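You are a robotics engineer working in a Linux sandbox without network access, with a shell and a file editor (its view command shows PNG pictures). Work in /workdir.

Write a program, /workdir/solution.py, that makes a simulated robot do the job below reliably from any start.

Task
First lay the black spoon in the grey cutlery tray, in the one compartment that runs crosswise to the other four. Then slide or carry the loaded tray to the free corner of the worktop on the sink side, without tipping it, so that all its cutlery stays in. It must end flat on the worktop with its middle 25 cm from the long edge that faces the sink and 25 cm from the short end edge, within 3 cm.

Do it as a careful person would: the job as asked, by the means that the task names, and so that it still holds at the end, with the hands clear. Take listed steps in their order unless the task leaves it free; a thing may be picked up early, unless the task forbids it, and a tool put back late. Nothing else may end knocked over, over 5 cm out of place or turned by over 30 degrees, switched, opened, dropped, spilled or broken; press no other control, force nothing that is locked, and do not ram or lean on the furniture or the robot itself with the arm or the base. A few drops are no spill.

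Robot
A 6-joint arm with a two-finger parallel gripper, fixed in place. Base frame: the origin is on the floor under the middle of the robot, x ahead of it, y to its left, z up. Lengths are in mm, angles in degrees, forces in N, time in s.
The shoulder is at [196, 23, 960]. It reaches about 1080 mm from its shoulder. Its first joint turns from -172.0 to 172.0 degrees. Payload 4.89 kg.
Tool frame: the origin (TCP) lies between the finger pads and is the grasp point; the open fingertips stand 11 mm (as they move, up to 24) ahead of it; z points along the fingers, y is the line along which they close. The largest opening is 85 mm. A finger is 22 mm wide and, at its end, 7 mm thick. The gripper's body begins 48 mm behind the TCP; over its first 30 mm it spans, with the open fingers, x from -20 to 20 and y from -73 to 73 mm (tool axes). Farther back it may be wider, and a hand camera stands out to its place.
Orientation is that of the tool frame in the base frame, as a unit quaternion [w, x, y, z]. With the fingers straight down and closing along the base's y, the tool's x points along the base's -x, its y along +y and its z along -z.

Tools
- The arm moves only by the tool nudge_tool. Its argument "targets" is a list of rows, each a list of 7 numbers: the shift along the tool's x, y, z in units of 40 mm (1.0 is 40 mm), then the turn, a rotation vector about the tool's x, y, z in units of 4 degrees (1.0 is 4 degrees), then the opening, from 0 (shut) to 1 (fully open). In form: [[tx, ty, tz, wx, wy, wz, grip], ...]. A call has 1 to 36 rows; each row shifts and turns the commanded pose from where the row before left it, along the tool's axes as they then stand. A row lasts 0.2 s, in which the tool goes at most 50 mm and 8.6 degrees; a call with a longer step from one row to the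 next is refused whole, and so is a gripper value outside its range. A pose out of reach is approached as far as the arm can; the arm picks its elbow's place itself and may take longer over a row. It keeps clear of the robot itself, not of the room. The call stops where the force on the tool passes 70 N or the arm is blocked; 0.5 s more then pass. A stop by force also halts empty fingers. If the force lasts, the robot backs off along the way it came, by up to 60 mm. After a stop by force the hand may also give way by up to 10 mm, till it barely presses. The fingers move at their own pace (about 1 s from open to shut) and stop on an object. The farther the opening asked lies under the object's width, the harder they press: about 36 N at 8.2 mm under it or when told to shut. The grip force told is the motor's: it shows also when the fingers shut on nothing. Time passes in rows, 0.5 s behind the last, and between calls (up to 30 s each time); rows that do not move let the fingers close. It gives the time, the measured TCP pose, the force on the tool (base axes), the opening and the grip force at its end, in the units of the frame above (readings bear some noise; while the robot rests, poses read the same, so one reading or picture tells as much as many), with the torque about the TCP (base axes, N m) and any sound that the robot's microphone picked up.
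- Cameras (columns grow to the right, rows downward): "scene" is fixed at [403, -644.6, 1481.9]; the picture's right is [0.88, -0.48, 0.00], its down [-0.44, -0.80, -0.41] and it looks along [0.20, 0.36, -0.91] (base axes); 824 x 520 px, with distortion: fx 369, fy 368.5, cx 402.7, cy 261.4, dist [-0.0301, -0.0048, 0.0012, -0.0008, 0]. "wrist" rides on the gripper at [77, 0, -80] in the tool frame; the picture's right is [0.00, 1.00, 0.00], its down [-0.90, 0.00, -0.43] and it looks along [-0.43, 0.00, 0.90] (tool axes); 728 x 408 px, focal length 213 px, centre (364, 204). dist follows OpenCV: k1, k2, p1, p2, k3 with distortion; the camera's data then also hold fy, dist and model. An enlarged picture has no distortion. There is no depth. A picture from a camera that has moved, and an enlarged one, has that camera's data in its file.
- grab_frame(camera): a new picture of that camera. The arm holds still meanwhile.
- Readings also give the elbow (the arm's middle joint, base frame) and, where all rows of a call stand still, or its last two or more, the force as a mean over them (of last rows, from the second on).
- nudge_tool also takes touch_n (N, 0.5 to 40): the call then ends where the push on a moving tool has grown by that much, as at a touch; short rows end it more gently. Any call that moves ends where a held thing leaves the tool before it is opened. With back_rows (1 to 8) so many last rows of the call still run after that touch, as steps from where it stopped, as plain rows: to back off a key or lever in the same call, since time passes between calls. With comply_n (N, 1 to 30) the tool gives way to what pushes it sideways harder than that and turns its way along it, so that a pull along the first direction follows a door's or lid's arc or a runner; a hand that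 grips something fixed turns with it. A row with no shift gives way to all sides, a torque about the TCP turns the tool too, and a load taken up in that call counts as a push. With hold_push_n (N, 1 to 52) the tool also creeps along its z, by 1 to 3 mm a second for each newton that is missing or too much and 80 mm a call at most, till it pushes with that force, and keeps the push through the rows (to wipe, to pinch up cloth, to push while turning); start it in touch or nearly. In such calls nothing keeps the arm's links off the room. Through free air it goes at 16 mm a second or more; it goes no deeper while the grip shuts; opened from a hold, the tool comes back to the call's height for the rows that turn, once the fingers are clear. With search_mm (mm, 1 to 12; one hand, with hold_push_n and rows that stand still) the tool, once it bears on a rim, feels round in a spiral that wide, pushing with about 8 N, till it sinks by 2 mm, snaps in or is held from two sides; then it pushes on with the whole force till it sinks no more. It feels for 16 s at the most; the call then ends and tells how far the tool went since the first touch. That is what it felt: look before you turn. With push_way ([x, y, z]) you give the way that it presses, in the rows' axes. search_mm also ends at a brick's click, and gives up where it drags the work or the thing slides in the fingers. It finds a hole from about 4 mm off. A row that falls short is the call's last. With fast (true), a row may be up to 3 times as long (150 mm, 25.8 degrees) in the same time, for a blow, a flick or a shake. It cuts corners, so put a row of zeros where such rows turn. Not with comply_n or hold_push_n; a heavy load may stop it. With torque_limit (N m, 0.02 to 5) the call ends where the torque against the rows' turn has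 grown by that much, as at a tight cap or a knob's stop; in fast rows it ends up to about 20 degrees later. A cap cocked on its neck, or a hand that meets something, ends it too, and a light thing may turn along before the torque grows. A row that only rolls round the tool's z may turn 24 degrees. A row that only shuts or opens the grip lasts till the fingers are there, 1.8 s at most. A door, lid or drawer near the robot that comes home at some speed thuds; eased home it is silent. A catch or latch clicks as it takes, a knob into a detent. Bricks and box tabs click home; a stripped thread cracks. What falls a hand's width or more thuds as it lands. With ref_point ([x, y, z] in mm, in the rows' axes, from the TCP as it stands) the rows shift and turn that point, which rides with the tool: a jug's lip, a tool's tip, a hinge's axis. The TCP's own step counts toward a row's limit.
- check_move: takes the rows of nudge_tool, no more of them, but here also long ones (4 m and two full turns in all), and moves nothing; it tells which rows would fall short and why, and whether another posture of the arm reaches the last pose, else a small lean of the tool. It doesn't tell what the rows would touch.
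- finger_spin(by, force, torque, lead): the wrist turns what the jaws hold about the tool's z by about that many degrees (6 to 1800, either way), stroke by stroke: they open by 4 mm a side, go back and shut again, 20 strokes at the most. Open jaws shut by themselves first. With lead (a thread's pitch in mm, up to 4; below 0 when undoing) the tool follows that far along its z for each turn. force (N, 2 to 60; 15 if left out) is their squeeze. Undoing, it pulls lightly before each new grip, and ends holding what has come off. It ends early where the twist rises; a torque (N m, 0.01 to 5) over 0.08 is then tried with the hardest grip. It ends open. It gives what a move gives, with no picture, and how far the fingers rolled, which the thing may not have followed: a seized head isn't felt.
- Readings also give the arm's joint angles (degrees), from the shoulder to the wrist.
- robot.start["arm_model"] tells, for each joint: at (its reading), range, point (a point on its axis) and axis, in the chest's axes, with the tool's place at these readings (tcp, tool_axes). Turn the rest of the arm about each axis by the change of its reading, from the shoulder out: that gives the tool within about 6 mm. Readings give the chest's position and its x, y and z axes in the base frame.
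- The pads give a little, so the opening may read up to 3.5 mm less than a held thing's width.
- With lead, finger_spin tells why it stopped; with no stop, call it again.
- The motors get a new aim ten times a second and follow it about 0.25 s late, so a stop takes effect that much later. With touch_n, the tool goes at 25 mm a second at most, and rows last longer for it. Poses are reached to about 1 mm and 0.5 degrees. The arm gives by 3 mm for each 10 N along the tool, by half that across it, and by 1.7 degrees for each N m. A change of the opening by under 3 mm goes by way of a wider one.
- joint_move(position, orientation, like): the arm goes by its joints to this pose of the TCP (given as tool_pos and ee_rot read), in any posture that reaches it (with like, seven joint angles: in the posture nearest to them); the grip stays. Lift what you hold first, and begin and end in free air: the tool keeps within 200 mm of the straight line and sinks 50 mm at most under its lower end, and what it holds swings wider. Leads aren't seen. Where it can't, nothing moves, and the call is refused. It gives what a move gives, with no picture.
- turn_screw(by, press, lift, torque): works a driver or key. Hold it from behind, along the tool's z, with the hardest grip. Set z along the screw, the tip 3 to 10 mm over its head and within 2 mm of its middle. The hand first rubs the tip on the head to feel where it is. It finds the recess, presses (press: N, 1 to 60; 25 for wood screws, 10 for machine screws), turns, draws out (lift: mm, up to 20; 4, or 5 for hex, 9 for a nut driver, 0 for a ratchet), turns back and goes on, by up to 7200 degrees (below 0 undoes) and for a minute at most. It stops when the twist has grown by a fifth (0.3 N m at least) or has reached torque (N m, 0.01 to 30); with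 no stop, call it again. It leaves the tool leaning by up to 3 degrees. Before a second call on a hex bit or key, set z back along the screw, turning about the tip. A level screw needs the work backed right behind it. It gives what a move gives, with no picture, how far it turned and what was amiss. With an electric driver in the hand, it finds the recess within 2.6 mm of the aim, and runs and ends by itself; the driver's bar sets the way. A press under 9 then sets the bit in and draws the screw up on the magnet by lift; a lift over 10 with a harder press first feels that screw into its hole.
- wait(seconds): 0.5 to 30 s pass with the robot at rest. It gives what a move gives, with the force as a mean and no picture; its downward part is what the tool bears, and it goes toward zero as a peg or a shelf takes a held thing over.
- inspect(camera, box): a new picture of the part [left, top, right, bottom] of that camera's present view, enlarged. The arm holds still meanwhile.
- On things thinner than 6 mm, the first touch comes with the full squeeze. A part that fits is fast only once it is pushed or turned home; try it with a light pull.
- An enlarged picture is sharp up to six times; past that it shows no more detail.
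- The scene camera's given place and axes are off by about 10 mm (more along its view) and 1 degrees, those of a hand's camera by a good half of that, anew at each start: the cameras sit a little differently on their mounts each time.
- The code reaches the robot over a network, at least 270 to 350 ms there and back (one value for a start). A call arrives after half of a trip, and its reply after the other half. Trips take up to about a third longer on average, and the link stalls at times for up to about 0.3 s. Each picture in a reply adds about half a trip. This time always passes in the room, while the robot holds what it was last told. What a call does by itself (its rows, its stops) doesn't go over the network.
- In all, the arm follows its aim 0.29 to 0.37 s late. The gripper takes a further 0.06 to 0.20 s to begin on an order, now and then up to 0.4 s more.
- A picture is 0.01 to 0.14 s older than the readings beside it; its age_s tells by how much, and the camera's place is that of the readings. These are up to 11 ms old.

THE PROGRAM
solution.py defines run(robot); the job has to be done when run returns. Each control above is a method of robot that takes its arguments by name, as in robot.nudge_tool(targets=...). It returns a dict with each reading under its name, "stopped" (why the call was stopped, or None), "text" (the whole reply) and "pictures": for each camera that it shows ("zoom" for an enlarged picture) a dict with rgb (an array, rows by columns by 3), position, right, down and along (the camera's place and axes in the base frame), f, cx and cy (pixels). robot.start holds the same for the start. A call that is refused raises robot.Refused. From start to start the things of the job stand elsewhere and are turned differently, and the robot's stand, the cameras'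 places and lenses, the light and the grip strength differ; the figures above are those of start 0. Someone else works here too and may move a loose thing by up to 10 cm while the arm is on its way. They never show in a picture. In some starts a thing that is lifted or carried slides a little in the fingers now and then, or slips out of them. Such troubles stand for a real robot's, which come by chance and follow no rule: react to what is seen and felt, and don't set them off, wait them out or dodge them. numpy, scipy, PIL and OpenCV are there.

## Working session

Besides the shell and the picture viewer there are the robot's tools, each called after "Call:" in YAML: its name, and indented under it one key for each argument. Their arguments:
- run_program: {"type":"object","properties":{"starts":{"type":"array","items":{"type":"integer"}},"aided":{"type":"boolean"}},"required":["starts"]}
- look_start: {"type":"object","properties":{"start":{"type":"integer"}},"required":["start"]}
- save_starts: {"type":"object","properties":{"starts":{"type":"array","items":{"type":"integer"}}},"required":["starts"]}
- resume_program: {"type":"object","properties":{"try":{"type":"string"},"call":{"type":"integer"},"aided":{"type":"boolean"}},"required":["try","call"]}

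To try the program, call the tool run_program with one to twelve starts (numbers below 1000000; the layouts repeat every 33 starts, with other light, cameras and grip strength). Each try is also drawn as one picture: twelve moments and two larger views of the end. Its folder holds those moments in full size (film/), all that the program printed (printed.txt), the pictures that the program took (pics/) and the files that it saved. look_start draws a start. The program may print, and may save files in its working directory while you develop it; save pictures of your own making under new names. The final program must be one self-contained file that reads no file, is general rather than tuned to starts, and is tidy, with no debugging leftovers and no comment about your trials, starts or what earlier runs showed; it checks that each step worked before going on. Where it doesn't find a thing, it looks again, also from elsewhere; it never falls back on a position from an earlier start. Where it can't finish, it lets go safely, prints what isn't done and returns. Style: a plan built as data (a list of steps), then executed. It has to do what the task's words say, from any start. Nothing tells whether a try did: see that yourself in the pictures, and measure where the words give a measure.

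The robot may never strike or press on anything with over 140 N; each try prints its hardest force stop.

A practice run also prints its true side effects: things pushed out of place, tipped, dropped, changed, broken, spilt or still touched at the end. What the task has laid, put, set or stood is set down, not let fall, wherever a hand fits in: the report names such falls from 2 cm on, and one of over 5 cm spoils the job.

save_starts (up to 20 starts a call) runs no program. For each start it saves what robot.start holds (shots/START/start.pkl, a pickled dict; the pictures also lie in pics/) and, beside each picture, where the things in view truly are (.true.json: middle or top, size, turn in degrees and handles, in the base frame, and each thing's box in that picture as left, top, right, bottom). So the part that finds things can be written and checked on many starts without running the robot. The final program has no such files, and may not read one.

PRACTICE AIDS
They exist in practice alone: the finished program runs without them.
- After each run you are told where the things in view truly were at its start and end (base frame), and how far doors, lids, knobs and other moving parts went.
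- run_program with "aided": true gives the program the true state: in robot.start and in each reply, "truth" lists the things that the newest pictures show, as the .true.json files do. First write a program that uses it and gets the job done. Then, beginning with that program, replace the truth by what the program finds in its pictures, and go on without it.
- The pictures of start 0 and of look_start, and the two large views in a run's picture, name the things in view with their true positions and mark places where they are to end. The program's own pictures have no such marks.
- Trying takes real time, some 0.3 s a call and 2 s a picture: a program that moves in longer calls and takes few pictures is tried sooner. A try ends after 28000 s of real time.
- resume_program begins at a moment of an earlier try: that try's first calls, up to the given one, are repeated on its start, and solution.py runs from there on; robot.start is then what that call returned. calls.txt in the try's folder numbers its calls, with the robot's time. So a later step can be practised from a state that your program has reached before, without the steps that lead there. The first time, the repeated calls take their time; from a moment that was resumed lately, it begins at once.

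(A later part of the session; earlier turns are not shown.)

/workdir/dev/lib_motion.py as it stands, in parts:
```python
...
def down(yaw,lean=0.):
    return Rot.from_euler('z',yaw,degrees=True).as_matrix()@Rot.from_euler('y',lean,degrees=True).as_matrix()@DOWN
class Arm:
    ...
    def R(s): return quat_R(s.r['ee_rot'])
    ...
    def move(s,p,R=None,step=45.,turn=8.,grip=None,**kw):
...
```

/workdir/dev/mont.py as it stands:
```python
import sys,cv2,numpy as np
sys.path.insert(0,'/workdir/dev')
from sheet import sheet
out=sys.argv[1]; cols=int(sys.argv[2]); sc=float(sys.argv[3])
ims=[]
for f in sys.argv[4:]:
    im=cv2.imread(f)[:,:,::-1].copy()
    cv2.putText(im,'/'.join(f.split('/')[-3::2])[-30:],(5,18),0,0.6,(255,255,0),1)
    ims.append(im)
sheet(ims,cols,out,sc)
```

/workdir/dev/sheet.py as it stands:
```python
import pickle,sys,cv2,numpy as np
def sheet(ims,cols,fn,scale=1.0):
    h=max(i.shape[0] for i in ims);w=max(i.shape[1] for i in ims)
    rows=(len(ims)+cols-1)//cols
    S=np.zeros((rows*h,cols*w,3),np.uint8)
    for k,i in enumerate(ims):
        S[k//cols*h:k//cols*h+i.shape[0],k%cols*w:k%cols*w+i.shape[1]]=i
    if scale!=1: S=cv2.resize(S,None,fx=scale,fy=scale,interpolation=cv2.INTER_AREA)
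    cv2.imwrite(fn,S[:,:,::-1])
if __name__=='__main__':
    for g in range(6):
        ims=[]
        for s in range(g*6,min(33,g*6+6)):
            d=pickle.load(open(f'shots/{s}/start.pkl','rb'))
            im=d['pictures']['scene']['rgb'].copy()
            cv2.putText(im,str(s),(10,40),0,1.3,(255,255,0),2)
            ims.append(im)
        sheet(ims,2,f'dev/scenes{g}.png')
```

Call:
run_program:
  starts: [0]
  aided: true

```text
start 0: the program ran to its end; ended at 138 s after 84 calls; force stops 0; side effects: none; picture: runs/004_start0/film.png
truly, at the start (base frame, mm): black spoon middle [549.0, -566.0, 925.0], turned 11.0 degrees; tray top [672.0, -422.0, 918.0], turned 180.0 degrees; cutlery tray middle [672.0, -284.0, 939.0], turned 180.0 degrees; peninsula worktop top [815.0, -420.0, 914.0], turned 180.0 degrees
truly, at the end (base frame, mm): black spoon middle [549.0, -566.0, 925.0], turned 11.0 degrees; tray top [672.0, -422.0, 918.0], turned -180.0 degrees; cutlery tray middle [672.0, -284.0, 939.0], turned -180.0 degrees; peninsula worktop top [815.0, -420.0, 914.0], turned 180.0 degrees; ramekin middle [550.0, -900.0, 937.0], turned 180.0 degrees; fork middle [622.0, -251.0, 929.0], turned 90.0 degrees; fork middle [654.0, -251.0, 929.0], turned 90.0 degrees; wooden spoon middle [810.0, -930.0, 922.0], turned 100.0 degrees; dessert spoon middle [706.0, -251.0, 927.0], turned 90.0 degrees
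truly, parts that move: kitchen scale tare button slides from 0 (shut) to 2 (open) mm: -0 at the start, -0 to -0 on the way, -0 at the end; curry jar inner flap turns from 0 (shut) to 110 (open) degrees: -0 at the start, -0 to -0 on the way, -0 at the end
 line, as far along as the tool got 27.8
t: 105.7
tool_pos: [705.8, -392.0, 985.1]
ee_rot: [-0.001, 0.707, -0.707, -0.002]
contact_force: [-1.3, 0.1, -0.1]
wrist_torque: [-0.03, 0.0, 0.01]
width: 0.0
gripper_force: 27.8
joint angles: [-41.5, 37.5, 0.0, 62.8, 100.1, 89.9, -131.5]
elbow: [258.9, -165.5, 1296.2]
joints allow a turn about the tool's z of: [300.0, -40.0]
chest position: [-0.0, 0.1, 960.1]
chest axes: [[1.0, 0.0, 0.0], [0.0, 1.0, 0.0], [0.0, 0.0, 1.0]]
stopped in row 8: the force on the tool changed by as much as was asked; the commanded pose now lies on the row's line, as far along as the tool got
   after [705.8, -392.0, 985.1] [1.2, 0.0, 0.3]
move [ 706. -392. 1030.] -> [706.3, -391.1, 1029.7] rot err 0.32 t 108.9 F [-0.1, 0.2, -0.2] w 0.0 None 27.4
move [ 672.   -4. 1030.] -> [671.3, -4.5, 1027.2] rot err 0.43 t 112.9 F [-0.4, 0.7, 0.1] w 34.2 None 0.2
move [ 672.   -4. 1030.] -> [672.4, -4.2, 1030.9] rot err 0.43 t 114.7 F [0.0, -1.0, -0.1] w 34.2 None 0.0
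move [672.  -4. 950.] -> [674.3, -3.9, 950.6] rot err 0.51 t 116.7 F [-0.5, 0.4, 0.1] w 34.2 None 0.1
move [672.  -4. 925.] -> [671.3, -3.4, 937.0] rot err 0.43 t 119.4 F [0.4, 0.4, 0.5] w 34.2 stopped in row 9: the force on the tool changed by as much as was asked; the commanded pose now lies on the row's line, as far along as the tool got 0.0
t: 119.4
tool_pos: [671.3, -3.4, 937.0]
ee_rot: [0.002, 0.003, 1.0, 0.001]
contact_force: [0.4, 0.4, 0.5]
wrist_torque: [0.02, -0.03, -0.03]
width: 34.2
gripper_force: 0.0
joint angles: [-13.0, 20.3, 0.0, 97.0, 117.5, 89.9, -12.7]
elbow: [204.4, -27.4, 1357.5]
joints allow a turn about the tool's z of: [180.0, -160.0]
chest position: [-0.0, 0.1, 960.1]
chest axes: [[1.0, 0.0, 0.0], [0.0, 1.0, 0.0], [0.0, 0.0, 1.0]]
stopped in row 9: the force on the tool changed by as much as was asked; the commanded pose now lies on the row's line, as far along as the tool got
   after [671.3, -3.4, 937.0] [-0.4, -0.9, -0.3]
move [ 672.   -4. 1030.] -> [671.2, -3.2, 1030.6] rot err 0.47 t 123.0 F [0.3, 0.2, 0.8] w 34.2 None 0.0
move [ 549. -566. 1100.] -> [546.3, -567.3, 1097.2] rot err 0.34 t 127.2 F [-0.8, -0.4, -0.4] w 85.3 None 0.0
move [ 607.9 -554.6 1120. ] -> [609.8, -554.9, 1119.8] rot err 0.46 t 129.2 F [-0.5, -0.5, 0.3] w 85.3 None 0.0
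move [ 534.3 -490.4 1060. ] -> [536.2, -490.5, 1059.4] rot err 0.23 t 134.2 F [-0.1, -1.1, 0.6] w 85.3 None 0.2
move [ 570. -674. 1060.] -> [556.7, -598.4, 1057.6] rot err 12.64 t 137.2 F [0.4, -0.5, -1.6] w 85.3 None 0.1
```

```bash
cd /workdir && grep -E "^move|after" runs/004_start0/printed.txt | cut -c1-130; ls runs/004_start0; ls runs/004_start0/pics/*.png | tail -8
```

```text
move [ 560. -250. 1320.] -> [559.6, -252.1, 1320.2] rot err 0.26 t 3.5 F [-0.4, 0.3, -0.3] w 0.0 None 27.7
move [ 672. -284. 1230.] -> [672.5, -283.3, 1230.2] rot err 0.34 t 6.4 F [0.3, -0.1, -0.6] w 0.0 None 28.2
move [ 732. -284. 1080.] -> [730.7, -281.7, 1080.0] rot err 0.26 t 10.2 F [0.4, -0.2, -0.3] w 0.0 None 27.6
move [ 672. -284. 1230.] -> [673.0, -282.4, 1228.7] rot err 0.3 t 15.6 F [-0.9, 0.0, 0.0] w 0.0 None 28.1
move [ 672. -224. 1080.] -> [673.4, -224.7, 1080.7] rot err 0.44 t 19.5 F [1.1, -0.4, -0.1] w 0.0 None 28.2
move [ 672. -284. 1230.] -> [671.3, -284.5, 1229.5] rot err 0.26 t 25.0 F [-0.6, -0.4, 0.2] w 0.0 None 27.6
move [ 732. -284. 1080.] -> [730.5, -286.0, 1081.2] rot err 0.38 t 29.0 F [-0.6, 0.0, 0.0] w 0.0 None 28.0
move [ 672. -284. 1230.] -> [672.6, -282.9, 1229.2] rot err 0.3 t 34.5 F [-0.1, 0.2, 0.1] w 0.0 None 27.8
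move [ 672. -344. 1080.] -> [673.7, -343.0, 1082.2] rot err 0.23 t 38.4 F [0.4, 0.0, -0.4] w 0.0 None 27.8
move [ 672. -284. 1230.] -> [670.2, -284.2, 1227.7] rot err 0.16 t 43.9 F [0.1, 0.4, -0.4] w 0.0 None 27.9
move [ 612. -284. 1080.] -> [611.8, -283.8, 1077.2] rot err 0.16 t 47.8 F [-0.4, -0.1, -0.6] w 0.0 None 27.8
move [ 672. -284. 1080.] -> [671.1, -285.2, 1082.1] rot err 0.23 t 53.2 F [0.4, -0.3, 0.5] w 0.0 None 27.5
move [ 672.   -4. 1030.] -> [673.9, -4.4, 1028.1] rot err 0.23 t 57.2 F [-0.5, -1.1, 0.7] w 0.0 None 28.4
move [672.  -4. 950.] -> [670.7, -4.2, 950.2] rot err 0.23 t 59.3 F [0.1, -0.5, 0.2] w 0.0 None 28.2
move [672.  -4. 925.] -> [671.1, -3.2, 937.9] rot err 0.26 t 61.9 F [1.0, 0.1, 0.7] w 0.0 stopped in row 9: the force on the tool 
   after [671.0, -3.2, 937.9] [-0.3, -0.6, 0.0]
move [ 672.   -4. 1030.] -> [672.9, -2.9, 1030.7] rot err 0.41 t 65.5 F [-1.2, -0.2, 0.2] w 0.0 None 27.7
move [ 672. -422. 1030.] -> [672.1, -424.0, 1030.6] rot err 0.16 t 69.2 F [0.0, 0.0, -0.2] w 0.0 None 27.7
move [ 672. -422.  955.] -> [672.4, -421.3, 955.8] rot err 0.11 t 71.2 F [0.8, -0.2, 0.3] w 0.0 None 28.3
move [ 672. -422.  925.] -> [672.1, -422.0, 941.9] rot err 0.11 t 73.8 F [0.2, 0.0, 0.7] w 0.0 stopped in row 9: the force on the 
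   after [672.1, -422.0, 942.0] [0.4, 0.1, 0.7]
move [ 672. -422. 1030.] -> [673.2, -420.3, 1027.4] rot err 0.11 t 77.2 F [0.2, 0.9, -0.2] w 0.0 None 28.3
move [ 672. -244. 1030.] -> [669.6, -244.7, 1029.7] rot err 0.41 t 79.7 F [-0.1, 0.1, 0.3] w 0.0 None 27.8
move [ 672. -244.  995.] -> [672.4, -244.1, 994.9] rot err 0.16 t 81.5 F [0.0, -0.2, -0.2] w 0.0 None 27.5
move [ 672. -244.  965.] -> [673.2, -244.4, 984.7] rot err 0.11 t 83.8 F [-0.3, -0.1, 0.1] w 0.0 stopped in row 8: the force on th
   after [673.2, -244.4, 984.7] [-1.3, -0.7, 0.1]
move [ 672. -244. 1030.] -> [671.1, -244.3, 1030.8] rot err 0.16 t 87.2 F [-0.4, 0.9, 0.8] w 0.0 None 28.2
move [ 815. -244. 1030.] -> [816.6, -241.7, 1028.5] rot err 0.36 t 89.6 F [0.5, 0.1, 0.7] w 0.0 None 27.2
move [ 815. -244. 1000.] -> [815.1, -244.6, 1001.0] rot err 0.16 t 91.4 F [0.4, 0.1, 0.5] w 0.0 None 27.1
move [ 815. -244.  965.] -> [814.6, -245.6, 987.7] rot err 0.16 t 94.3 F [-0.7, 0.2, 0.6] w 0.0 stopped in row 10: the force on th
   after [814.5, -245.6, 987.8] [0.4, -0.3, 0.6]
move [ 815. -244. 1030.] -> [816.1, -242.7, 1028.8] rot err 0.41 t 97.5 F [0.5, 0.7, 0.3] w 0.0 None 27.9
move [ 706. -392. 1030.] -> [705.8, -393.7, 1030.8] rot err 0.23 t 101.5 F [0.2, -0.1, 0.0] w 0.0 None 27.3
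move [ 706. -392.  995.] -> [703.6, -392.7, 994.3] rot err 0.26 t 103.3 F [-0.5, 0.0, 0.6] w 0.0 None 28.1
move [ 706. -392.  965.] -> [705.8, -392.0, 985.1] rot err 0.26 t 105.7 F [-1.3, 0.1, -0.1] w 0.0 stopped in row 8: the force on t
   after [705.8, -392.0, 985.1] [1.2, 0.0, 0.3]
move [ 706. -392. 1030.] -> [706.3, -391.1, 1029.7] rot err 0.32 t 108.9 F [-0.1, 0.2, -0.2] w 0.0 None 27.4
move [ 672.   -4. 1030.] -> [671.3, -4.5, 1027.2] rot err 0.43 t 112.9 F [-0.4, 0.7, 0.1] w 34.2 None 0.2
move [ 672.   -4. 1030.] -> [672.4, -4.2, 1030.9] rot err 0.43 t 114.7 F [0.0, -1.0, -0.1] w 34.2 None 0.0
move [672.  -4. 950.] -> [674.3, -3.9, 950.6] rot err 0.51 t 116.7 F [-0.5, 0.4, 0.1] w 34.2 None 0.1
move [672.  -4. 925.] -> [671.3, -3.4, 937.0] rot err 0.43 t 119.4 F [0.4, 0.4, 0.5] w 34.2 stopped in row 9: the force on the too
   after [671.3, -3.4, 937.0] [-0.4, -0.9, -0.3]
move [ 672.   -4. 1030.] -> [671.2, -3.2, 1030.6] rot err 0.47 t 123.0 F [0.3, 0.2, 0.8] w 34.2 None 0.0
move [ 549. -566. 1100.] -> [546.3, -567.3, 1097.2] rot err 0.34 t 127.2 F [-0.8, -0.4, -0.4] w 85.3 None 0.0
move [ 607.9 -554.6 1120. ] -> [609.8, -554.9, 1119.8] rot err 0.46 t 129.2 F [-0.5, -0.5, 0.3] w 85.3 None 0.0
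move [ 534.3 -490.4 1060. ] -> [536.2, -490.5, 1059.4] rot err 0.23 t 134.2 F [-0.1, -1.1, 0.6] w 85.3 None 0.2
move [ 570. -674. 1060.] -> [556.7, -598.4, 1057.6] rot err 12.64 t 137.2 F [0.4, -0.5, -1.6] w 85.3 None 0.1
calls.txt
film
film.png
log.pkl
pics
printed.txt
solution.py
runs/004_start0/pics/048_zoom.png
runs/004_start0/pics/049_zoom.png
runs/004_start0/pics/096_wrist.png
runs/004_start0/pics/097_zoom.png
runs/004_start0/pics/100_wrist.png
runs/004_start0/pics/101_zoom.png
runs/004_start0/pics/104_wrist.png
runs/004_start0/pics/105_zoom.png
```

```bash
cd /workdir && P=runs/004_start0/pics; ls $P/*.png | head -20 | xargs -n1 basename | tr '\n' ' '; python3 dev/mont.py dev/m.png 2 1 $P/097_zoom.png $P/101_zoom.png $P/105_zoom.png $P/009_wrist.png $P/010_zoom.png $P/019_zoom.png
```

```text
000_scene.png 000_wrist.png 002_wrist.png 005_wrist.png 006_zoom.png 007_zoom.png 009_wrist.png 010_zoom.png 011_zoom.png 014_wrist.png 015_zoom.png 016_zoom.png 018_wrist.png 019_zoom.png 020_zoom.png 023_wrist.png 024_zoom.png 025_zoom.png 028_wrist.png 029_zoom.png 
```

View /workdir/dev/m.png

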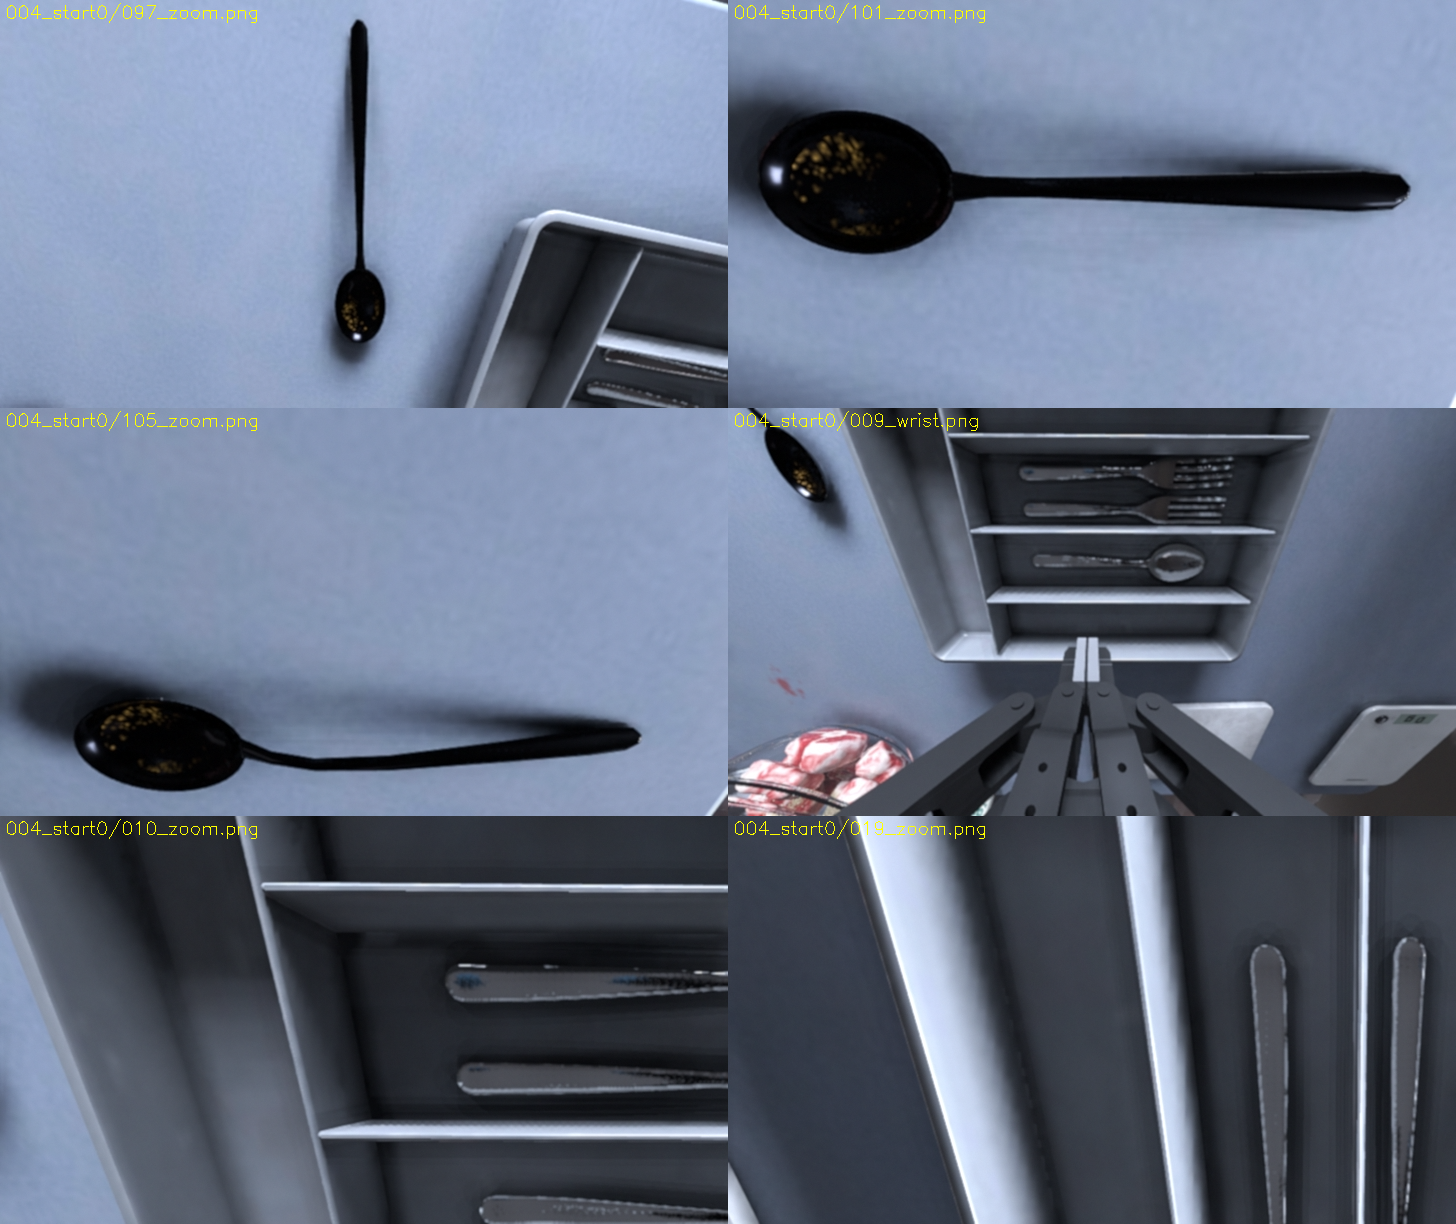

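```bash
cd /workdir && cat > dev/geo.py <<'E'
import numpy as np,cv2,pickle,json
from scipy.spatial.transform import Rotation as Rot
def pic(r): return list(r['pictures'].values())[0] if len(r['pictures'])==1 else r['pictures']['wrist']
def proj(p,X):
    d=np.asarray(X,float)-p['position']
    z=d@p['along']
    return np.stack([p['cx']+p['f']*(d@p['right'])/z,p['cy']+p['f']*(d@p['down'])/z],-1)
def samp(img,uv):
    return cv2.remap(img,uv[...,0].astype(np.float32),uv[...,1].astype(np.float32),cv2.INTER_LINEAR)
E
cat > dev/sp.py <<'E'
import sys; sys.path.insert(0,'dev')
from geo import *
L=pickle.load(open('runs/004_start0/log.pkl','rb'))
top=[pic(r) for n,r in L if n=='spoonz'][1]; side=[pic(r) for n,r in L if n=='spoonsidez'][0]
c=np.array([549,-566,0.]); a=np.array([np.cos(np.radians(11)),np.sin(np.radians(11)),0]); b=np.array([-a[1],a[0],0])
s=np.arange(-110,110,5.); 
t=np.arange(-40,40,.1)
for si in s:
    best=None
    for z in np.arange(912,940,0.5):
        X=c+si*a+t[:,None]*b+[0,0,z]
        m=[samp(p['rgb'].astype(np.float32)[:,:,2],proj(p,X)[None])[0]<40 for p in (top,side)]
        if m[0].sum() and m[1].sum():
            e=abs(t[m[0]].mean()-t[m[1]].mean())
            if best is None or e<best[0]: best=(e,z,t[m[0]].mean(),m[0].sum()*.1,m[1].sum()*.1)
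    print(si,best and np.round(best,1))
E
python3 dev/sp.py
cat > dev/tr.py <<'E'
import sys; sys.path.insert(0,'dev')
from geo import *
from sheet import sheet
L=pickle.load(open('runs/004_start0/log.pkl','rb'))
ims=[]
for n,r in L:
    if n in('tray','survey'):
        p=pic(r)
        x,y=np.meshgrid(np.arange(-200,200),np.arange(-230,230),indexing='ij')
        X=np.stack([x+672,y-284,0*x+964],-1)
        im=samp(p['rgb'],proj(p,X))
        for cx in (-145,145):
            for cy in (-180,180):
                cv2.circle(im,(cy+230,cx+200),2,(255,0,0),-1)
        ims.append(im)
sheet([ims[i] for i in (0,1,3,7,9,10)],3,'dev/m.png')
E
python3 dev/tr.py
```

```text
-110.0 [  3.9 939.5  -0.   80.   41.8]
-105.0 [ 28.9 939.5  -9.9  60.2  28.8]
-100.0 [ 47.5 939.5 -20.1  39.9  25.1]
-95.0 [ 7.90e+00  9.12e+02 -7.00e-01  6.60e+00  9.70e+00]
-90.0 [ 5.80e+00  9.12e+02 -4.00e-01  8.10e+00  1.22e+01]
-85.0 [ 5.20e+00  9.12e+02 -1.00e-01  9.70e+00  1.37e+01]
-80.0 [4.30e+00 9.12e+02 4.00e-01 1.10e+01 1.51e+01]
-75.0 [4.30e+00 9.12e+02 3.00e-01 1.05e+01 1.60e+01]
-70.0 [4.20e+00 9.12e+02 3.00e-01 1.02e+01 1.65e+01]
-65.0 [4.40e+00 9.12e+02 2.00e-01 1.00e+01 1.73e+01]
-60.0 [  6.  912.   -0.   10.1  14.2]
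-55.0 [1.00e+01 9.12e+02 1.00e-01 9.30e+00 1.02e+01]
-50.0 [ 1.09e+01  9.12e+02 -1.00e-01  9.40e+00  9.60e+00]
-45.0 [1.14e+01 9.12e+02 1.00e-01 8.70e+00 9.30e+00]
-40.0 [ 11.9 912.    0.    8.5   8.8]
-35.0 [ 12.7 912.   -0.    8.    8.5]
-30.0 [ 13.1 912.   -0.    7.6   8.1]
-25.0 [ 1.35e+01  9.12e+02 -1.00e-01  7.30e+00  7.70e+00]
-20.0 [ 1.43e+01  9.12e+02 -1.00e-01  7.00e+00  7.30e+00]
-15.0 [ 1.46e+01  9.12e+02 -2.00e-01  6.70e+00  7.00e+00]
-10.0 [ 1.54e+01  9.12e+02 -2.00e-01  6.40e+00  6.60e+00]
-5.0 [ 1.55e+01  9.12e+02 -3.00e-01  6.10e+00  6.20e+00]
0.0 [ 1.58e+01  9.12e+02 -3.00e-01  5.90e+00  6.00e+00]
5.0 [ 1.60e+01  9.12e+02 -3.00e-01  5.70e+00  5.90e+00]
10.0 [ 1.60e+01  9.12e+02 -4.00e-01  5.50e+00  5.40e+00]
15.0 [ 1.58e+01  9.12e+02 -4.00e-01  5.20e+00  5.20e+00]
20.0 [ 1.61e+01  9.12e+02 -4.00e-01  5.00e+00  4.90e+00]
25.0 [ 1.52e+01  9.12e+02 -5.00e-01  5.10e+00  5.10e+00]
30.0 [ 1.38e+01  9.12e+02 -5.00e-01  5.20e+00  5.10e+00]
35.0 [ 1.25e+01  9.12e+02 -6.00e-01  5.40e+00  5.10e+00]
40.0 [ 1.07e+01  9.12e+02 -7.00e-01  6.50e+00  5.80e+00]
45.0 [ 8.20e+00  9.12e+02 -7.00e-01  8.00e+00  7.00e+00]
50.0 [ 7.400e+00  9.395e+02 -8.000e-01  2.730e+01  5.060e+01]
55.0 [ 5.900e+00  9.395e+02 -8.000e-01  3.170e+01  5.480e+01]
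60.0 [ 5.100e+00  9.395e+02 -8.000e-01  3.420e+01  5.720e+01]
65.0 [ 3.600e+00  9.395e+02 -9.000e-01  3.550e+01  6.040e+01]
70.0 [ 2.600e+00  9.395e+02 -9.000e-01  3.510e+01  6.170e+01]
75.0 [ 2.100e+00  9.395e+02 -8.000e-01  3.350e+01  6.170e+01]
80.0 [  2.5 939.5  -1.4  32.1  60.4]
85.0 [  3.7 922.   -1.   34.7  50.3]
90.0 [  4.  913.   -1.5  36.8  44.2]
95.0 [  4.2 913.   -2.4  33.6  40.7]
100.0 [  5.3 914.5  -3.6  22.7  30.3]
105.0 [  6.2 912.5  -3.7  20.1  23.1]
```

View /workdir/dev/m.png

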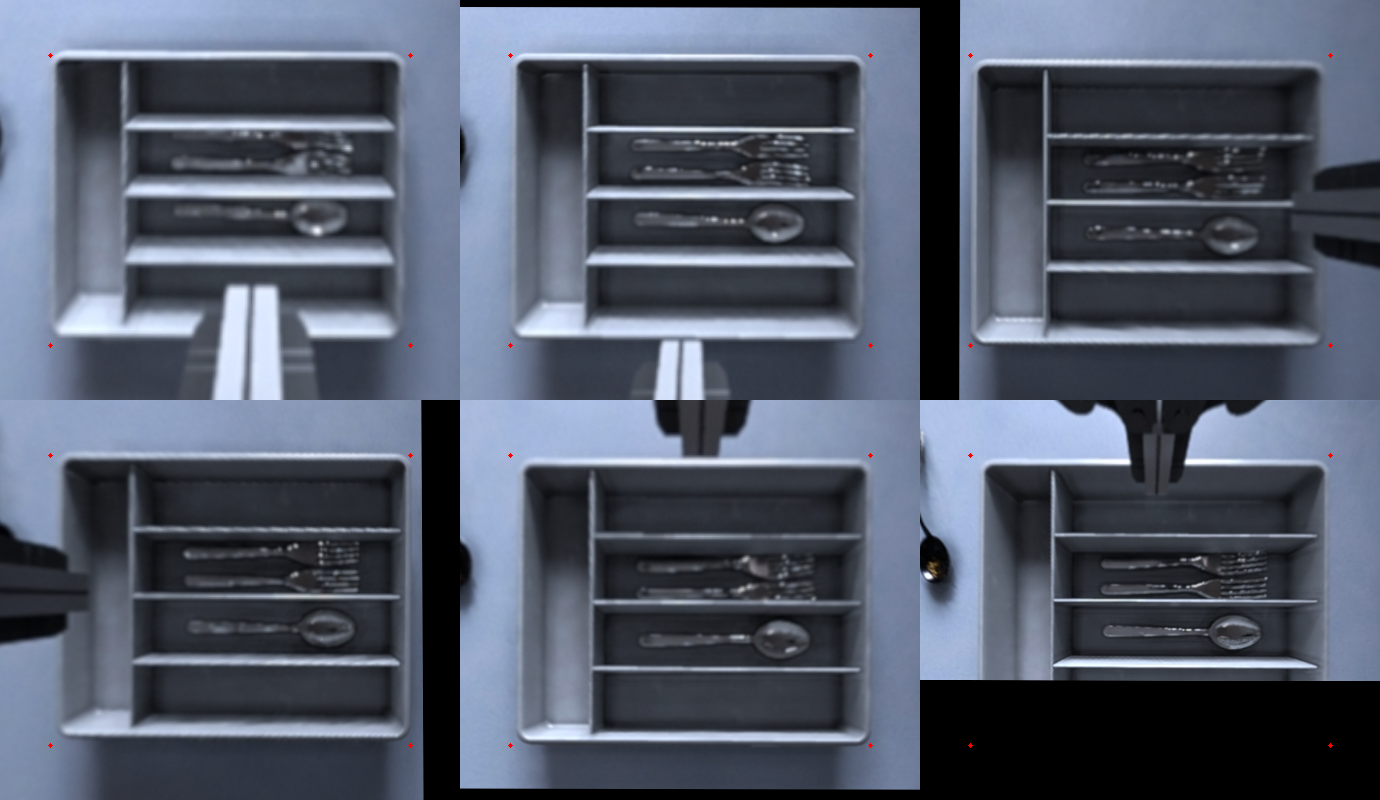

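```bash
cd /workdir && cat dev/lib_motion.py > solution.py; cat >> solution.py <<'E'

def run(robot):
    a=Arm(robot)
    T={t['name']:t for t in robot.start['truth']}
    tray=np.array(T['cutlery tray']['centre'])
    import io,contextlib
    def mv(*x,**k):
        with contextlib.redirect_stdout(io.StringIO()):
            return a.move(*x,**k)
    mv([560,-250,1200],down(0),grip=0.)
    def touch(x,y,R,z0=975,z1=930,grip=0.):
        mv([x,y,1010],R,grip=grip); mv([x,y,z0+10],R); mv([x,y,z0],R)
        r=mv([x,y,z1],R,step=2,touch_n=2.5)
        print('dy',round(r['tool_pos'][1]-tray[1],1),'z',r['tool_pos'][2],'w',r['width'],r['contact_force'],bool(r['stopped']))
        mv([x,y,1010],R)
    print('upright')
    for g in (0.,0.15,0.25,0.35,0.42):
        touch(tray[0],tray[1]-139,down(0),grip=g)
    print('offset to divider')
    for dy in (-130,-125,-121):
        touch(tray[0],tray[1]+dy,down(0),grip=0.)
    for lean in (15,30):
        print('lean',lean)
        for g in (0.06,0.18,0.3):
            touch(tray[0],tray[1]-139,down(0,lean),grip=g,z1=925)
    mv([600,-500,1100],down(0))
    for yaw,lean in ((101,-30),(0,-30),(0,30),(-45,-30),(-225,30),(-180,30),(90,30)):
        rv=Rot.from_matrix(a.R.T@down(0)).as_rotvec()
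        rows=[[0,0,0,0,0,-yaw/4,0],[0,0,0,0,lean/4,0,0]]
        print(yaw,lean,robot.check_move(targets=rows)['text'])
E
```

```text
(no output)
```

Call:
run_program:
  starts: [0]
  aided: true

```text
start 0: the program ran to its end; ended at 173 s after 79 calls; force stops 0; side effects: none; picture: runs/005_start0/film.png
truly, at the start (base frame, mm): black spoon middle [549.0, -566.0, 925.0], turned 11.0 degrees; tray top [672.0, -422.0, 918.0], turned 180.0 degrees; cutlery tray middle [672.0, -284.0, 939.0], turned 180.0 degrees; peninsula worktop top [815.0, -420.0, 914.0], turned 180.0 degrees
truly, at the end (base frame, mm): black spoon middle [549.0, -566.0, 925.0], turned 11.0 degrees; tray top [672.0, -422.0, 918.0], turned -180.0 degrees; cutlery tray middle [672.0, -284.0, 939.0], turned -180.0 degrees; fork middle [622.0, -251.0, 929.0], turned 90.0 degrees; fork middle [654.0, -251.0, 929.0], turned 90.0 degrees; dessert spoon middle [706.0, -251.0, 927.0], turned 90.0 degrees; ramekin middle [550.0, -900.0, 937.0], turned 180.0 degrees
upright
dy -138.2 z 941.8 w 0.0 [0.3, -0.6, -0.3] True
dy -138.8 z 943.4 w 12.5 [0.5, 0.0, 0.0] True
dy -138.3 z 944.7 w 20.8 [-0.4, 0.0, -0.7] True
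dy -139.0 z 947.4 w 29.9 [0.2, 0.9, 0.3] True
dy -138.4 z 950.2 w 35.9 [0.5, -0.3, 0.2] True
offset to divider
dy -133.0 z 942.1 w 0.0 [-0.3, 0.0, 0.8] True
dy -125.1 z 943.9 w 0.0 [-0.1, 0.0, -0.2] True
dy -121.3 z 945.7 w 0.0 [-1.0, 0.3, 1.3] True
lean 15
dy -138.9 z 944.4 w 6.0 [-0.5, 1.0, 0.7] True
dy -138.1 z 947.1 w 14.6 [-0.4, 0.5, -0.1] True
dy -139.5 z 948.8 w 25.8 [0.2, 0.1, 1.2] True
lean 30
dy -139.2 z 950.7 w 6.1 [0.1, 0.1, -1.0] True
dy -139.0 z 952.4 w 14.8 [0.3, -0.6, 1.0] True
dy -139.9 z 952.4 w 26.1 [0.2, 0.7, 0.5] True
101 -30 would fall short: row 2 (row 2: joint 3 at its end (1 is at the shoulder); short by 1.0 mm and 6.0 degrees; no clear posture reaches the last pose from here; it does with the tool turned by [5.0, -26.0, -15.0] degrees about the base axes)
0 -30 every row is in reach
0 30 every row is in reach
-45 -30 every row is in reach
-225 30 every row is in reach
-180 30 every row is in reach
90 30 every row is in reach
```

```bash
cd /workdir && cat > dev/reach.py <<'E'
import numpy as np,json
import sys; sys.path.insert(0,'dev')
from lib_motion import *
def stretch(p,R):
    a=R[:,2]; W=p-242*a-[60,0,960]
    phi=np.arctan2(W[1],W[0])-np.arcsin(127/np.hypot(W[0],W[1]))
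    n=np.array([-np.sin(phi),np.cos(phi),0]); u=np.cross(a,n); u/=np.linalg.norm(u)
    return np.linalg.norm(W-127*n-100*u),np.degrees(phi)
print(stretch(np.array([279.5,-486.1,1146.3]),down(0)), np.sqrt(425**2+392**2+2*425*392*np.cos(np.radians(86.2))))
for s in range(33):
    T={t['name']:t for t in json.load(open(f'shots/{s}/pics/000_scene.true.json'))['things']}
    c=np.array(T['black spoon']['centre']); y=T['black spoon']['yaw']; d=np.array([np.cos(np.radians(y)),np.sin(np.radians(y)),0])
    out=[]
    p=c+[0,0,20]
    if stretch(p,down(0))[0]<770: continue
    for lim in (800,810):
        best=None
        for so in (-20,0,20):
            for lean in sorted(range(-45,46),key=abs):
                R=down(y,lean); p=c+[0,0,-2]+so*d-24*R[:,2]
                if stretch(p,R)[0]<lim:
                    if best is None or abs(lean)<abs(best[1]): best=(so,lean)
                    break
        out.append(best)
    print(s,c,y,round(np.degrees(np.arctan2(c[1],c[0]-60))),round(stretch(c+[0,0,20],down(0))[0]),out)
E
python3 dev/reach.py
```

```text
(np.float64(598.4825814243399), np.float64(-79.47347938297604)) 596.9685616624045
4 [ 686. -694.  925.] -6.0 -48 857 [(-20, -12), (-20, -10)]
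7 [ 495. -768.  925.] 14.0 -60 806 [(-20, -2), (-20, 0)]
8 [ 540. -731.  925.] 53.0 -57 798 [(0, 0), (-20, 0)]
10 [ 649. -640.  925.] -160.0 -47 794 [(0, 0), (-20, 0)]
15 [ 649. -608.  925.] -16.0 -46 771 [(-20, 0), (-20, 0)]
17 [ 767. -664.  925.] -173.0 -43 891 [(20, 27), (20, 24)]
19 [ 702. -730.  925.] -21.0 -49 893 [(-20, -19), (-20, -16)]
22 [ 639. -781.  925.] 95.0 -53 893 [(20, 20), (20, 17)]
27 [ 689. -602.  925.] 174.0 -44 794 [(0, 0), (0, 0)]
32 [ 537. -718.  925.] 66.0 -56 786 [(-20, 0), (-20, 0)]
```

```bash
cd /workdir && df -h . | tail -1 && cat > dev/aided.py <<'E'
import json
import numpy as np
from scipy.spatial.transform import Rotation as Rot
UP=np.array([0,0,1.])
def quat_R(q): return Rot.from_quat([q[1],q[2],q[3],q[0]]).as_matrix()
def heading(d): return np.array([np.cos(np.radians(d)),np.sin(np.radians(d)),0.])
def frame(yaw,lean): return (Rot.from_rotvec(lean,degrees=True)*Rot.from_euler('z',yaw,degrees=True)).as_matrix()@np.diag([-1.,1.,-1.])
def split(R):
    ax=np.cross(-UP,R[:,2]); n=np.linalg.norm(ax)
    lean=ax*(np.degrees(np.arcsin(min(n,1)))/n) if n>1e-9 else ax
    R0=Rot.from_rotvec(-lean,degrees=True).as_matrix()@R
    return np.degrees(np.arctan2(-R0[1,0],-R0[0,0])),lean
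def near(a,ref,period=360.): return a-period*round((a-ref)/period)
def stretch(p,R):
    a=R[:,2]; W=p-242*a-[60,0,960]
    phi=np.arctan2(W[1],W[0])-np.arcsin(127/np.hypot(W[0],W[1]))
    n=np.array([-np.sin(phi),np.cos(phi),0]); u=np.cross(a,n); u/=np.linalg.norm(u)
    return np.linalg.norm(W-127*n-100*u)
def outward(p):
    d=np.array([p[0]-60,p[1],0.]); return np.cross(d/np.linalg.norm(d),UP)
def reachable(pivot,offs,yaw,lim=795):
    for l in np.arange(0,40,1.):
        lean=l*outward(pivot); R=frame(yaw,lean); p=pivot-R@offs
        if stretch(p,R)<lim: break
    return p,yaw,lean
class Arm:
    def __init__(s,robot):
        s.robot=robot; s.r=robot.start; s.grip=1.0; s.log=[]; s.T={}; s.note(robot.start)
    def note(s,r):
        for t in r.get('truth',[]): s.T[t['name']]=t
    @property
    def p(s): return np.array(s.r['tool_pos'],float)
    @property
    def R(s): return quat_R(s.r['ee_rot'])
    def pose(s):
        y,l=split(s.R); j=s.r['joint angles']
        return s.p,near(y,j[0]-j[6]),l
    def move(s,p,yaw=None,lean=None,step=45.,turn=8.,grip=None,**kw):
        p0,y0,l0=s.pose(); p=np.array(p,float)
        yaw=y0 if yaw is None else yaw; lean=l0 if lean is None else np.array(lean,float)
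        if grip is not None: s.grip=grip
        n=int(max(1,np.ceil(np.linalg.norm(p-p0)/step),np.ceil(np.hypot(yaw-y0,np.linalg.norm(lean-l0))/turn)))
        Rs=[frame(y0+(yaw-y0)*i/n,l0+(lean-l0)*i/n) for i in range(n+1)]
        rows=[[*map(float,Rs[i].T@(p-p0)/n/40),*map(float,Rot.from_matrix(Rs[i].T@Rs[i+1]).as_rotvec(degrees=True)/4),s.grip] for i in range(n)]
        if 'touch_n' not in kw: rows+=[[0,0,0,0,0,0,s.grip]]*2
        for i in range(0,len(rows),36):
            s.r=s.robot.nudge_tool(targets=rows[i:i+36],**kw)
            if s.r['stopped']: break
        extra=[l for l in s.r['text'].split('\n') if not l.split(':')[0] in ('t','tool_pos','ee_rot','contact_force','wrist_torque','width','gripper_force','joint angles','elbow','chest position','chest axes',"joints allow a turn about the tool's z of")]
        print('move',np.round(p),round(yaw),np.round(lean),'err',np.round(s.p-p,1),round(np.degrees(Rot.from_matrix(s.R.T@Rs[-1]).magnitude()),1),'t',s.r['t'],'F',s.r['contact_force'],'w',s.r['width'],[e[:90] for e in extra])
        return s.r
    def fingers(s,g):
        s.grip=g; s.r=s.robot.nudge_tool(targets=[[0,0,0,0,0,0,g]]*3); print('fingers',g,s.r['width'],s.r['gripper_force'],s.r['contact_force'])
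    def shot(s,name):
        r=s.robot.grab_frame(camera='wrist'); s.note(r)
        s.log.append(dict(name=name,truth=dict(s.T),tool_pos=s.r['tool_pos'],ee_rot=s.r['ee_rot'],width=s.r['width']))
        json.dump(s.log,open('log.json','w'))
        sp=s.T.get('black spoon'); tr=s.T.get('cutlery tray')
        print('   shot',name,sp and (sp['centre'],sp['yaw'],sp['tilt']),tr and (tr['centre'],tr['yaw'],tr['tilt']))
    def look(s,name,target,dist,yaw):
        offs=np.array([77,0,-80.])+dist*np.array([-np.sin(np.radians(7)),0,np.cos(np.radians(7))])
        s.move(*reachable(np.array(target,float),offs,yaw,780)); s.shot(name)
def run(robot):
    a=Arm(robot); Z=914; O=np.zeros(3)
    a.grip=0.4
    a.look('survey',[480,-400,Z],480,0); a.look('survey',[720,-400,Z],480,0)
    tray=lambda:(np.array(a.T['cutlery tray']['centre']),near(a.T['cutlery tray']['yaw'],0,180))
    spoon=lambda:(np.array(a.T['black spoon']['centre']),a.T['black spoon']['yaw'])
    c,ty=tray(); c[2]=Z+50
    a.look('cal',c,370,0); a.look('cal',c,400,80); a.look('cal',c,200,0); a.look('cal',c,400,-100); a.look('cal',c,200,-160)
    a.look('corner',[440,200,Z],460,0)
    w=np.array(a.T['peninsula worktop']['top']); goal=np.array([w[0]-415+250,w[1]+770-250])
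    for attempt in range(4):
        c,sy=spoon(); yaw=near(sy,-60,180)
        a.look('spoon',c,300,yaw)
        for k in range(4):
            c,sy=spoon(); yaw=near(sy,-60,180)
            tip=np.array([c[0],c[1],Z+8.])+5*heading(sy)
            p,_,lean=reachable(tip+50*UP,np.array([0,0,24.]),yaw)
            R=frame(yaw,lean); y=np.cross(R[:,2],-heading(yaw)); 
            a.move(p,yaw,lean,grip=0.4); a.move(p,yaw,lean); a.shot('pregrasp')
            if np.linalg.norm(spoon()[0]-c)>3: continue
            a.move(p-70*UP,step=4,touch_n=3); zt=a.p[2]; print('touch',zt)
            a.move(a.p+7*UP); a.shot('around')
            if np.linalg.norm(spoon()[0]-c)<3: break
            a.move(p)
        a.fingers(0.); g=a.p; _,gy,gl=a.pose(); a.shot('gripped')
        a.move(g+30*UP,step=15); a.shot('lifted')
        if a.r['width']<0.5: a.move(a.p+80*UP,grip=0.4); a.shot('lost'); continue
        pitch=gl@heading(gy+90)
        c,ty=tray(); py=near(ty,gy,180); pl=pitch*heading(py+90)
        def place():
            c,ty=tray(); py=near(ty,gy,180)
            t=c-139*heading(ty+90); t[2]=Z+12
            return t-24*frame(py,pl)[:,2],py,pl
        p,py,pl=place()
        a.move(g+85*UP,step=25)
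        a.move(p+80*UP,py,pl,step=30); a.shot('above')
        if a.r['width']<0.5: a.move(a.p+80*UP,grip=0.4); a.shot('lost'); continue
        p,py,pl=place(); a.move(p+60*UP,py,pl); a.shot('above2')
        a.move(p-15*UP,step=4,touch_n=4); print('place dz',a.p[2]-p[2]); a.shot('down')
        a.fingers(0.22); a.move(a.p+80*UP,step=20); a.shot('released')
        c,ty=tray(); t=c-139*heading(ty+90); a.look('check',t,330,near(ty,py,180))
        if abs(spoon()[0][2]-929)<5 and np.linalg.norm((spoon()[0]-t)[:2])<40: break
    c,ty=tray(); c[2]=Z+50; a.look('tray',c,400,ty-90)
    for k in range(3):
        c,ty=tray(); t=c+10*heading(ty+90); t[2]=Z+47-15+24
        a.move(t+50*UP,ty-90,O,grip=0.3); a.move(t+50*UP,ty-90,O); a.shot('pregrip')
        if np.linalg.norm(tray()[0]-c)<3: break
    a.move(t,step=4,touch_n=4); a.shot('straddle'); a.fingers(0.); a.shot('gripped tray')
    off=a.p[:2]-tray()[0][:2]
    a.move([goal[0]+off[0],a.p[1],a.p[2]],-90,O,step=12,turn=2); a.shot('slid')
    a.move([*(goal+off),a.p[2]],-90,O,step=15); a.shot('slid')
    a.fingers(0.3); a.move(a.p+80*UP)
    a.look('final',[*goal,Z+50],400,0)
    print('goal',goal,'tray',tray())
E
cp dev/aided.py solution.py
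```

```text
/dev/vda        252G  1.6G   80G   2% /
```

Call:
run_program:
  starts: [0]
  aided: true

```text
start 0: the program ran to its end; ended at 105 s after 57 calls; force stops 0; side effects: none; picture: runs/006_start0/film.png
truly, at the start (base frame, mm): black spoon middle [549.0, -566.0, 925.0], turned 11.0 degrees; tray top [672.0, -422.0, 918.0], turned 180.0 degrees; cutlery tray middle [672.0, -284.0, 939.0], turned 180.0 degrees; peninsula worktop top [815.0, -420.0, 914.0], turned 180.0 degrees
truly, at the end (base frame, mm): black spoon middle [641.0, -38.0, 929.0], turned 0.0 degrees; tray top [648.0, -38.0, 918.0], turned -180.0 degrees; cutlery tray middle [648.0, 100.0, 939.0], turned -180.0 degrees; peninsula worktop top [815.0, -420.0, 914.0], turned 180.0 degrees; dessert spoon middle [682.0, 133.0, 927.0], turned 90.0 degrees; fork middle [630.0, 133.0, 929.0], turned 90.0 degrees; fork middle [598.0, 133.0, 929.0], turned 90.0 degrees
truly, parts that move: kitchen scale tare button slides from 0 (shut) to 2 (open) mm: -0 at the start, -0 to -0 on the way, -0 at the end
.  0.] err [-2.1  0.9 13.2] 0.0 t 63.8 F [0.6, 0.2, 0.9] w 6.4 ['stopped in row 18: the force on the tool changed by as much as was asked; the commanded po']
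place dz -1.7999693341107559
   shot down ([665.0, -422.0, 929.0], 0.0, 0) ([672.0, -284.0, 939.0], -180.0, 0)
fingers 0.22 18.7 0.0 [0.5, 0.3, 0.4]
move [ 670. -422. 1028.] 0 [-0. -0.  0.] err [-0.7 -0.4 -0.5] 0.0 t 68.5 F [-0.6, -0.2, -0.6] w 18.7 ['mean force: [0.2, 0.15, 0.57]']
   shot released ([665.0, -422.0, 929.0], 0.0, 0) ([672.0, -284.0, 939.0], -180.0, 0)
move [ 691. -411. 1188.] 0 [-3. -4.  0.] err [-0.2 -1.2 -1.5] 0.3 t 71.2 F [0.6, 0.1, 0.0] w 18.7 ['mean force: [-0.08, 0.28, 1.03]']
   shot check ([665.0, -422.0, 929.0], 0.0, 0) ([672.0, -284.0, 939.0], -180.0, 0)
move [ 652. -303. 1281.] -90 [-2. -4.  0.] err [1.  1.  1.5] 0.3 t 75.5 F [-0.6, 0.1, -0.5] w 18.7 ['mean force: [-0.26, 0.42, -0.15]']
   shot tray ([665.0, -422.0, 929.0], 0.0, 0) ([672.0, -284.0, 939.0], -180.0, 0)
move [ 672. -274. 1020.] -90 [0. 0. 0.] err [-2.4  0.2 -1.9] 0.2 t 78.6 F [0.2, -0.4, 0.9] w 25.9 ['mean force: [0.62, -0.33, -0.87]']
move [ 672. -274. 1020.] -90 [0. 0. 0.] err [1.4 0.6 0.3] 0.2 t 80.2 F [0.3, 0.4, 0.1] w 25.9 ['mean force: [0.2, 0.07, 0.27]']
   shot pregrip ([665.0, -422.0, 929.0], 0.0, 0) ([672.0, -284.0, 939.0], -180.0, 0)
move [ 672. -274.  970.] -90 [-0.  0.  0.] err [ 1.1 -0.5  0.9] 0.0 t 84.3 F [0.4, 0.1, 0.5] w 25.9 []
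   shot straddle ([665.0, -422.0, 929.0], 0.0, 0) ([672.0, -284.0, 939.0], -180.0, 0)
fingers 0.0 3.6 32.6 [-1.2, 0.1, 0.0]
   shot gripped tray ([666.0, -422.0, 929.0], 0.0, 0) ([673.0, -284.0, 939.0], 180.0, 0)
move [ 650. -274.  971.] -90 [0. 0. 0.] err [ 1.   0.2 -0.3] 0.2 t 89.3 F [2.1, -0.7, -0.4] w 3.6 ['mean force: [1.3, -0.23, 0.36]']
   shot slid ([644.0, -422.0, 929.0], 0.0, 0) ([651.0, -284.0, 939.0], 180.0, 0)
move [650. 110. 971.] -90 [0. 0. 0.] err [-2.5  0.4  0.1] 0.4 t 96.4 F [-0.9, -1.1, -1.5] w 3.6 ['mean force: [0.03, -0.2, -1.97]']
   shot slid ([641.0, -38.0, 929.0], 0.0, 0) ([648.0, 100.0, 939.0], -180.0, 0)
fingers 0.3 25.9 0.0 [0.4, 0.2, 0.7]
move [ 648.  110. 1053.] -90 [ 0.  0. -0.] err [-1.2  0.4  0.5] 0.0 t 100.9 F [-0.2, -0.2, 0.3] w 25.9 ['mean force: [-0.29, 0.45, 0.17]']
move [ 678.  100. 1281.] 0 [ 0. -0.  0.] err [-0.4 -1.5  0.4] 0.3 t 104.7 F [0.6, 0.9, 0.3] w 25.9 ['mean force: [-0.66, 0.06, 0.61]']
   shot final ([641.0, -38.0, 929.0], 0.0, 0) ([648.0, 100.0, 939.0], -180.0, 0)
goal [650. 100.] tray (array([648., 100., 939.]), 0.0)
```

```bash
cd /workdir && (cat <<'E'
import builtins
_out=open('trace.txt','w')
def print(*a): builtins.print(*a,file=_out,flush=True)
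E
cat dev/aided.py) > solution.py
```

```text
(no output)
```

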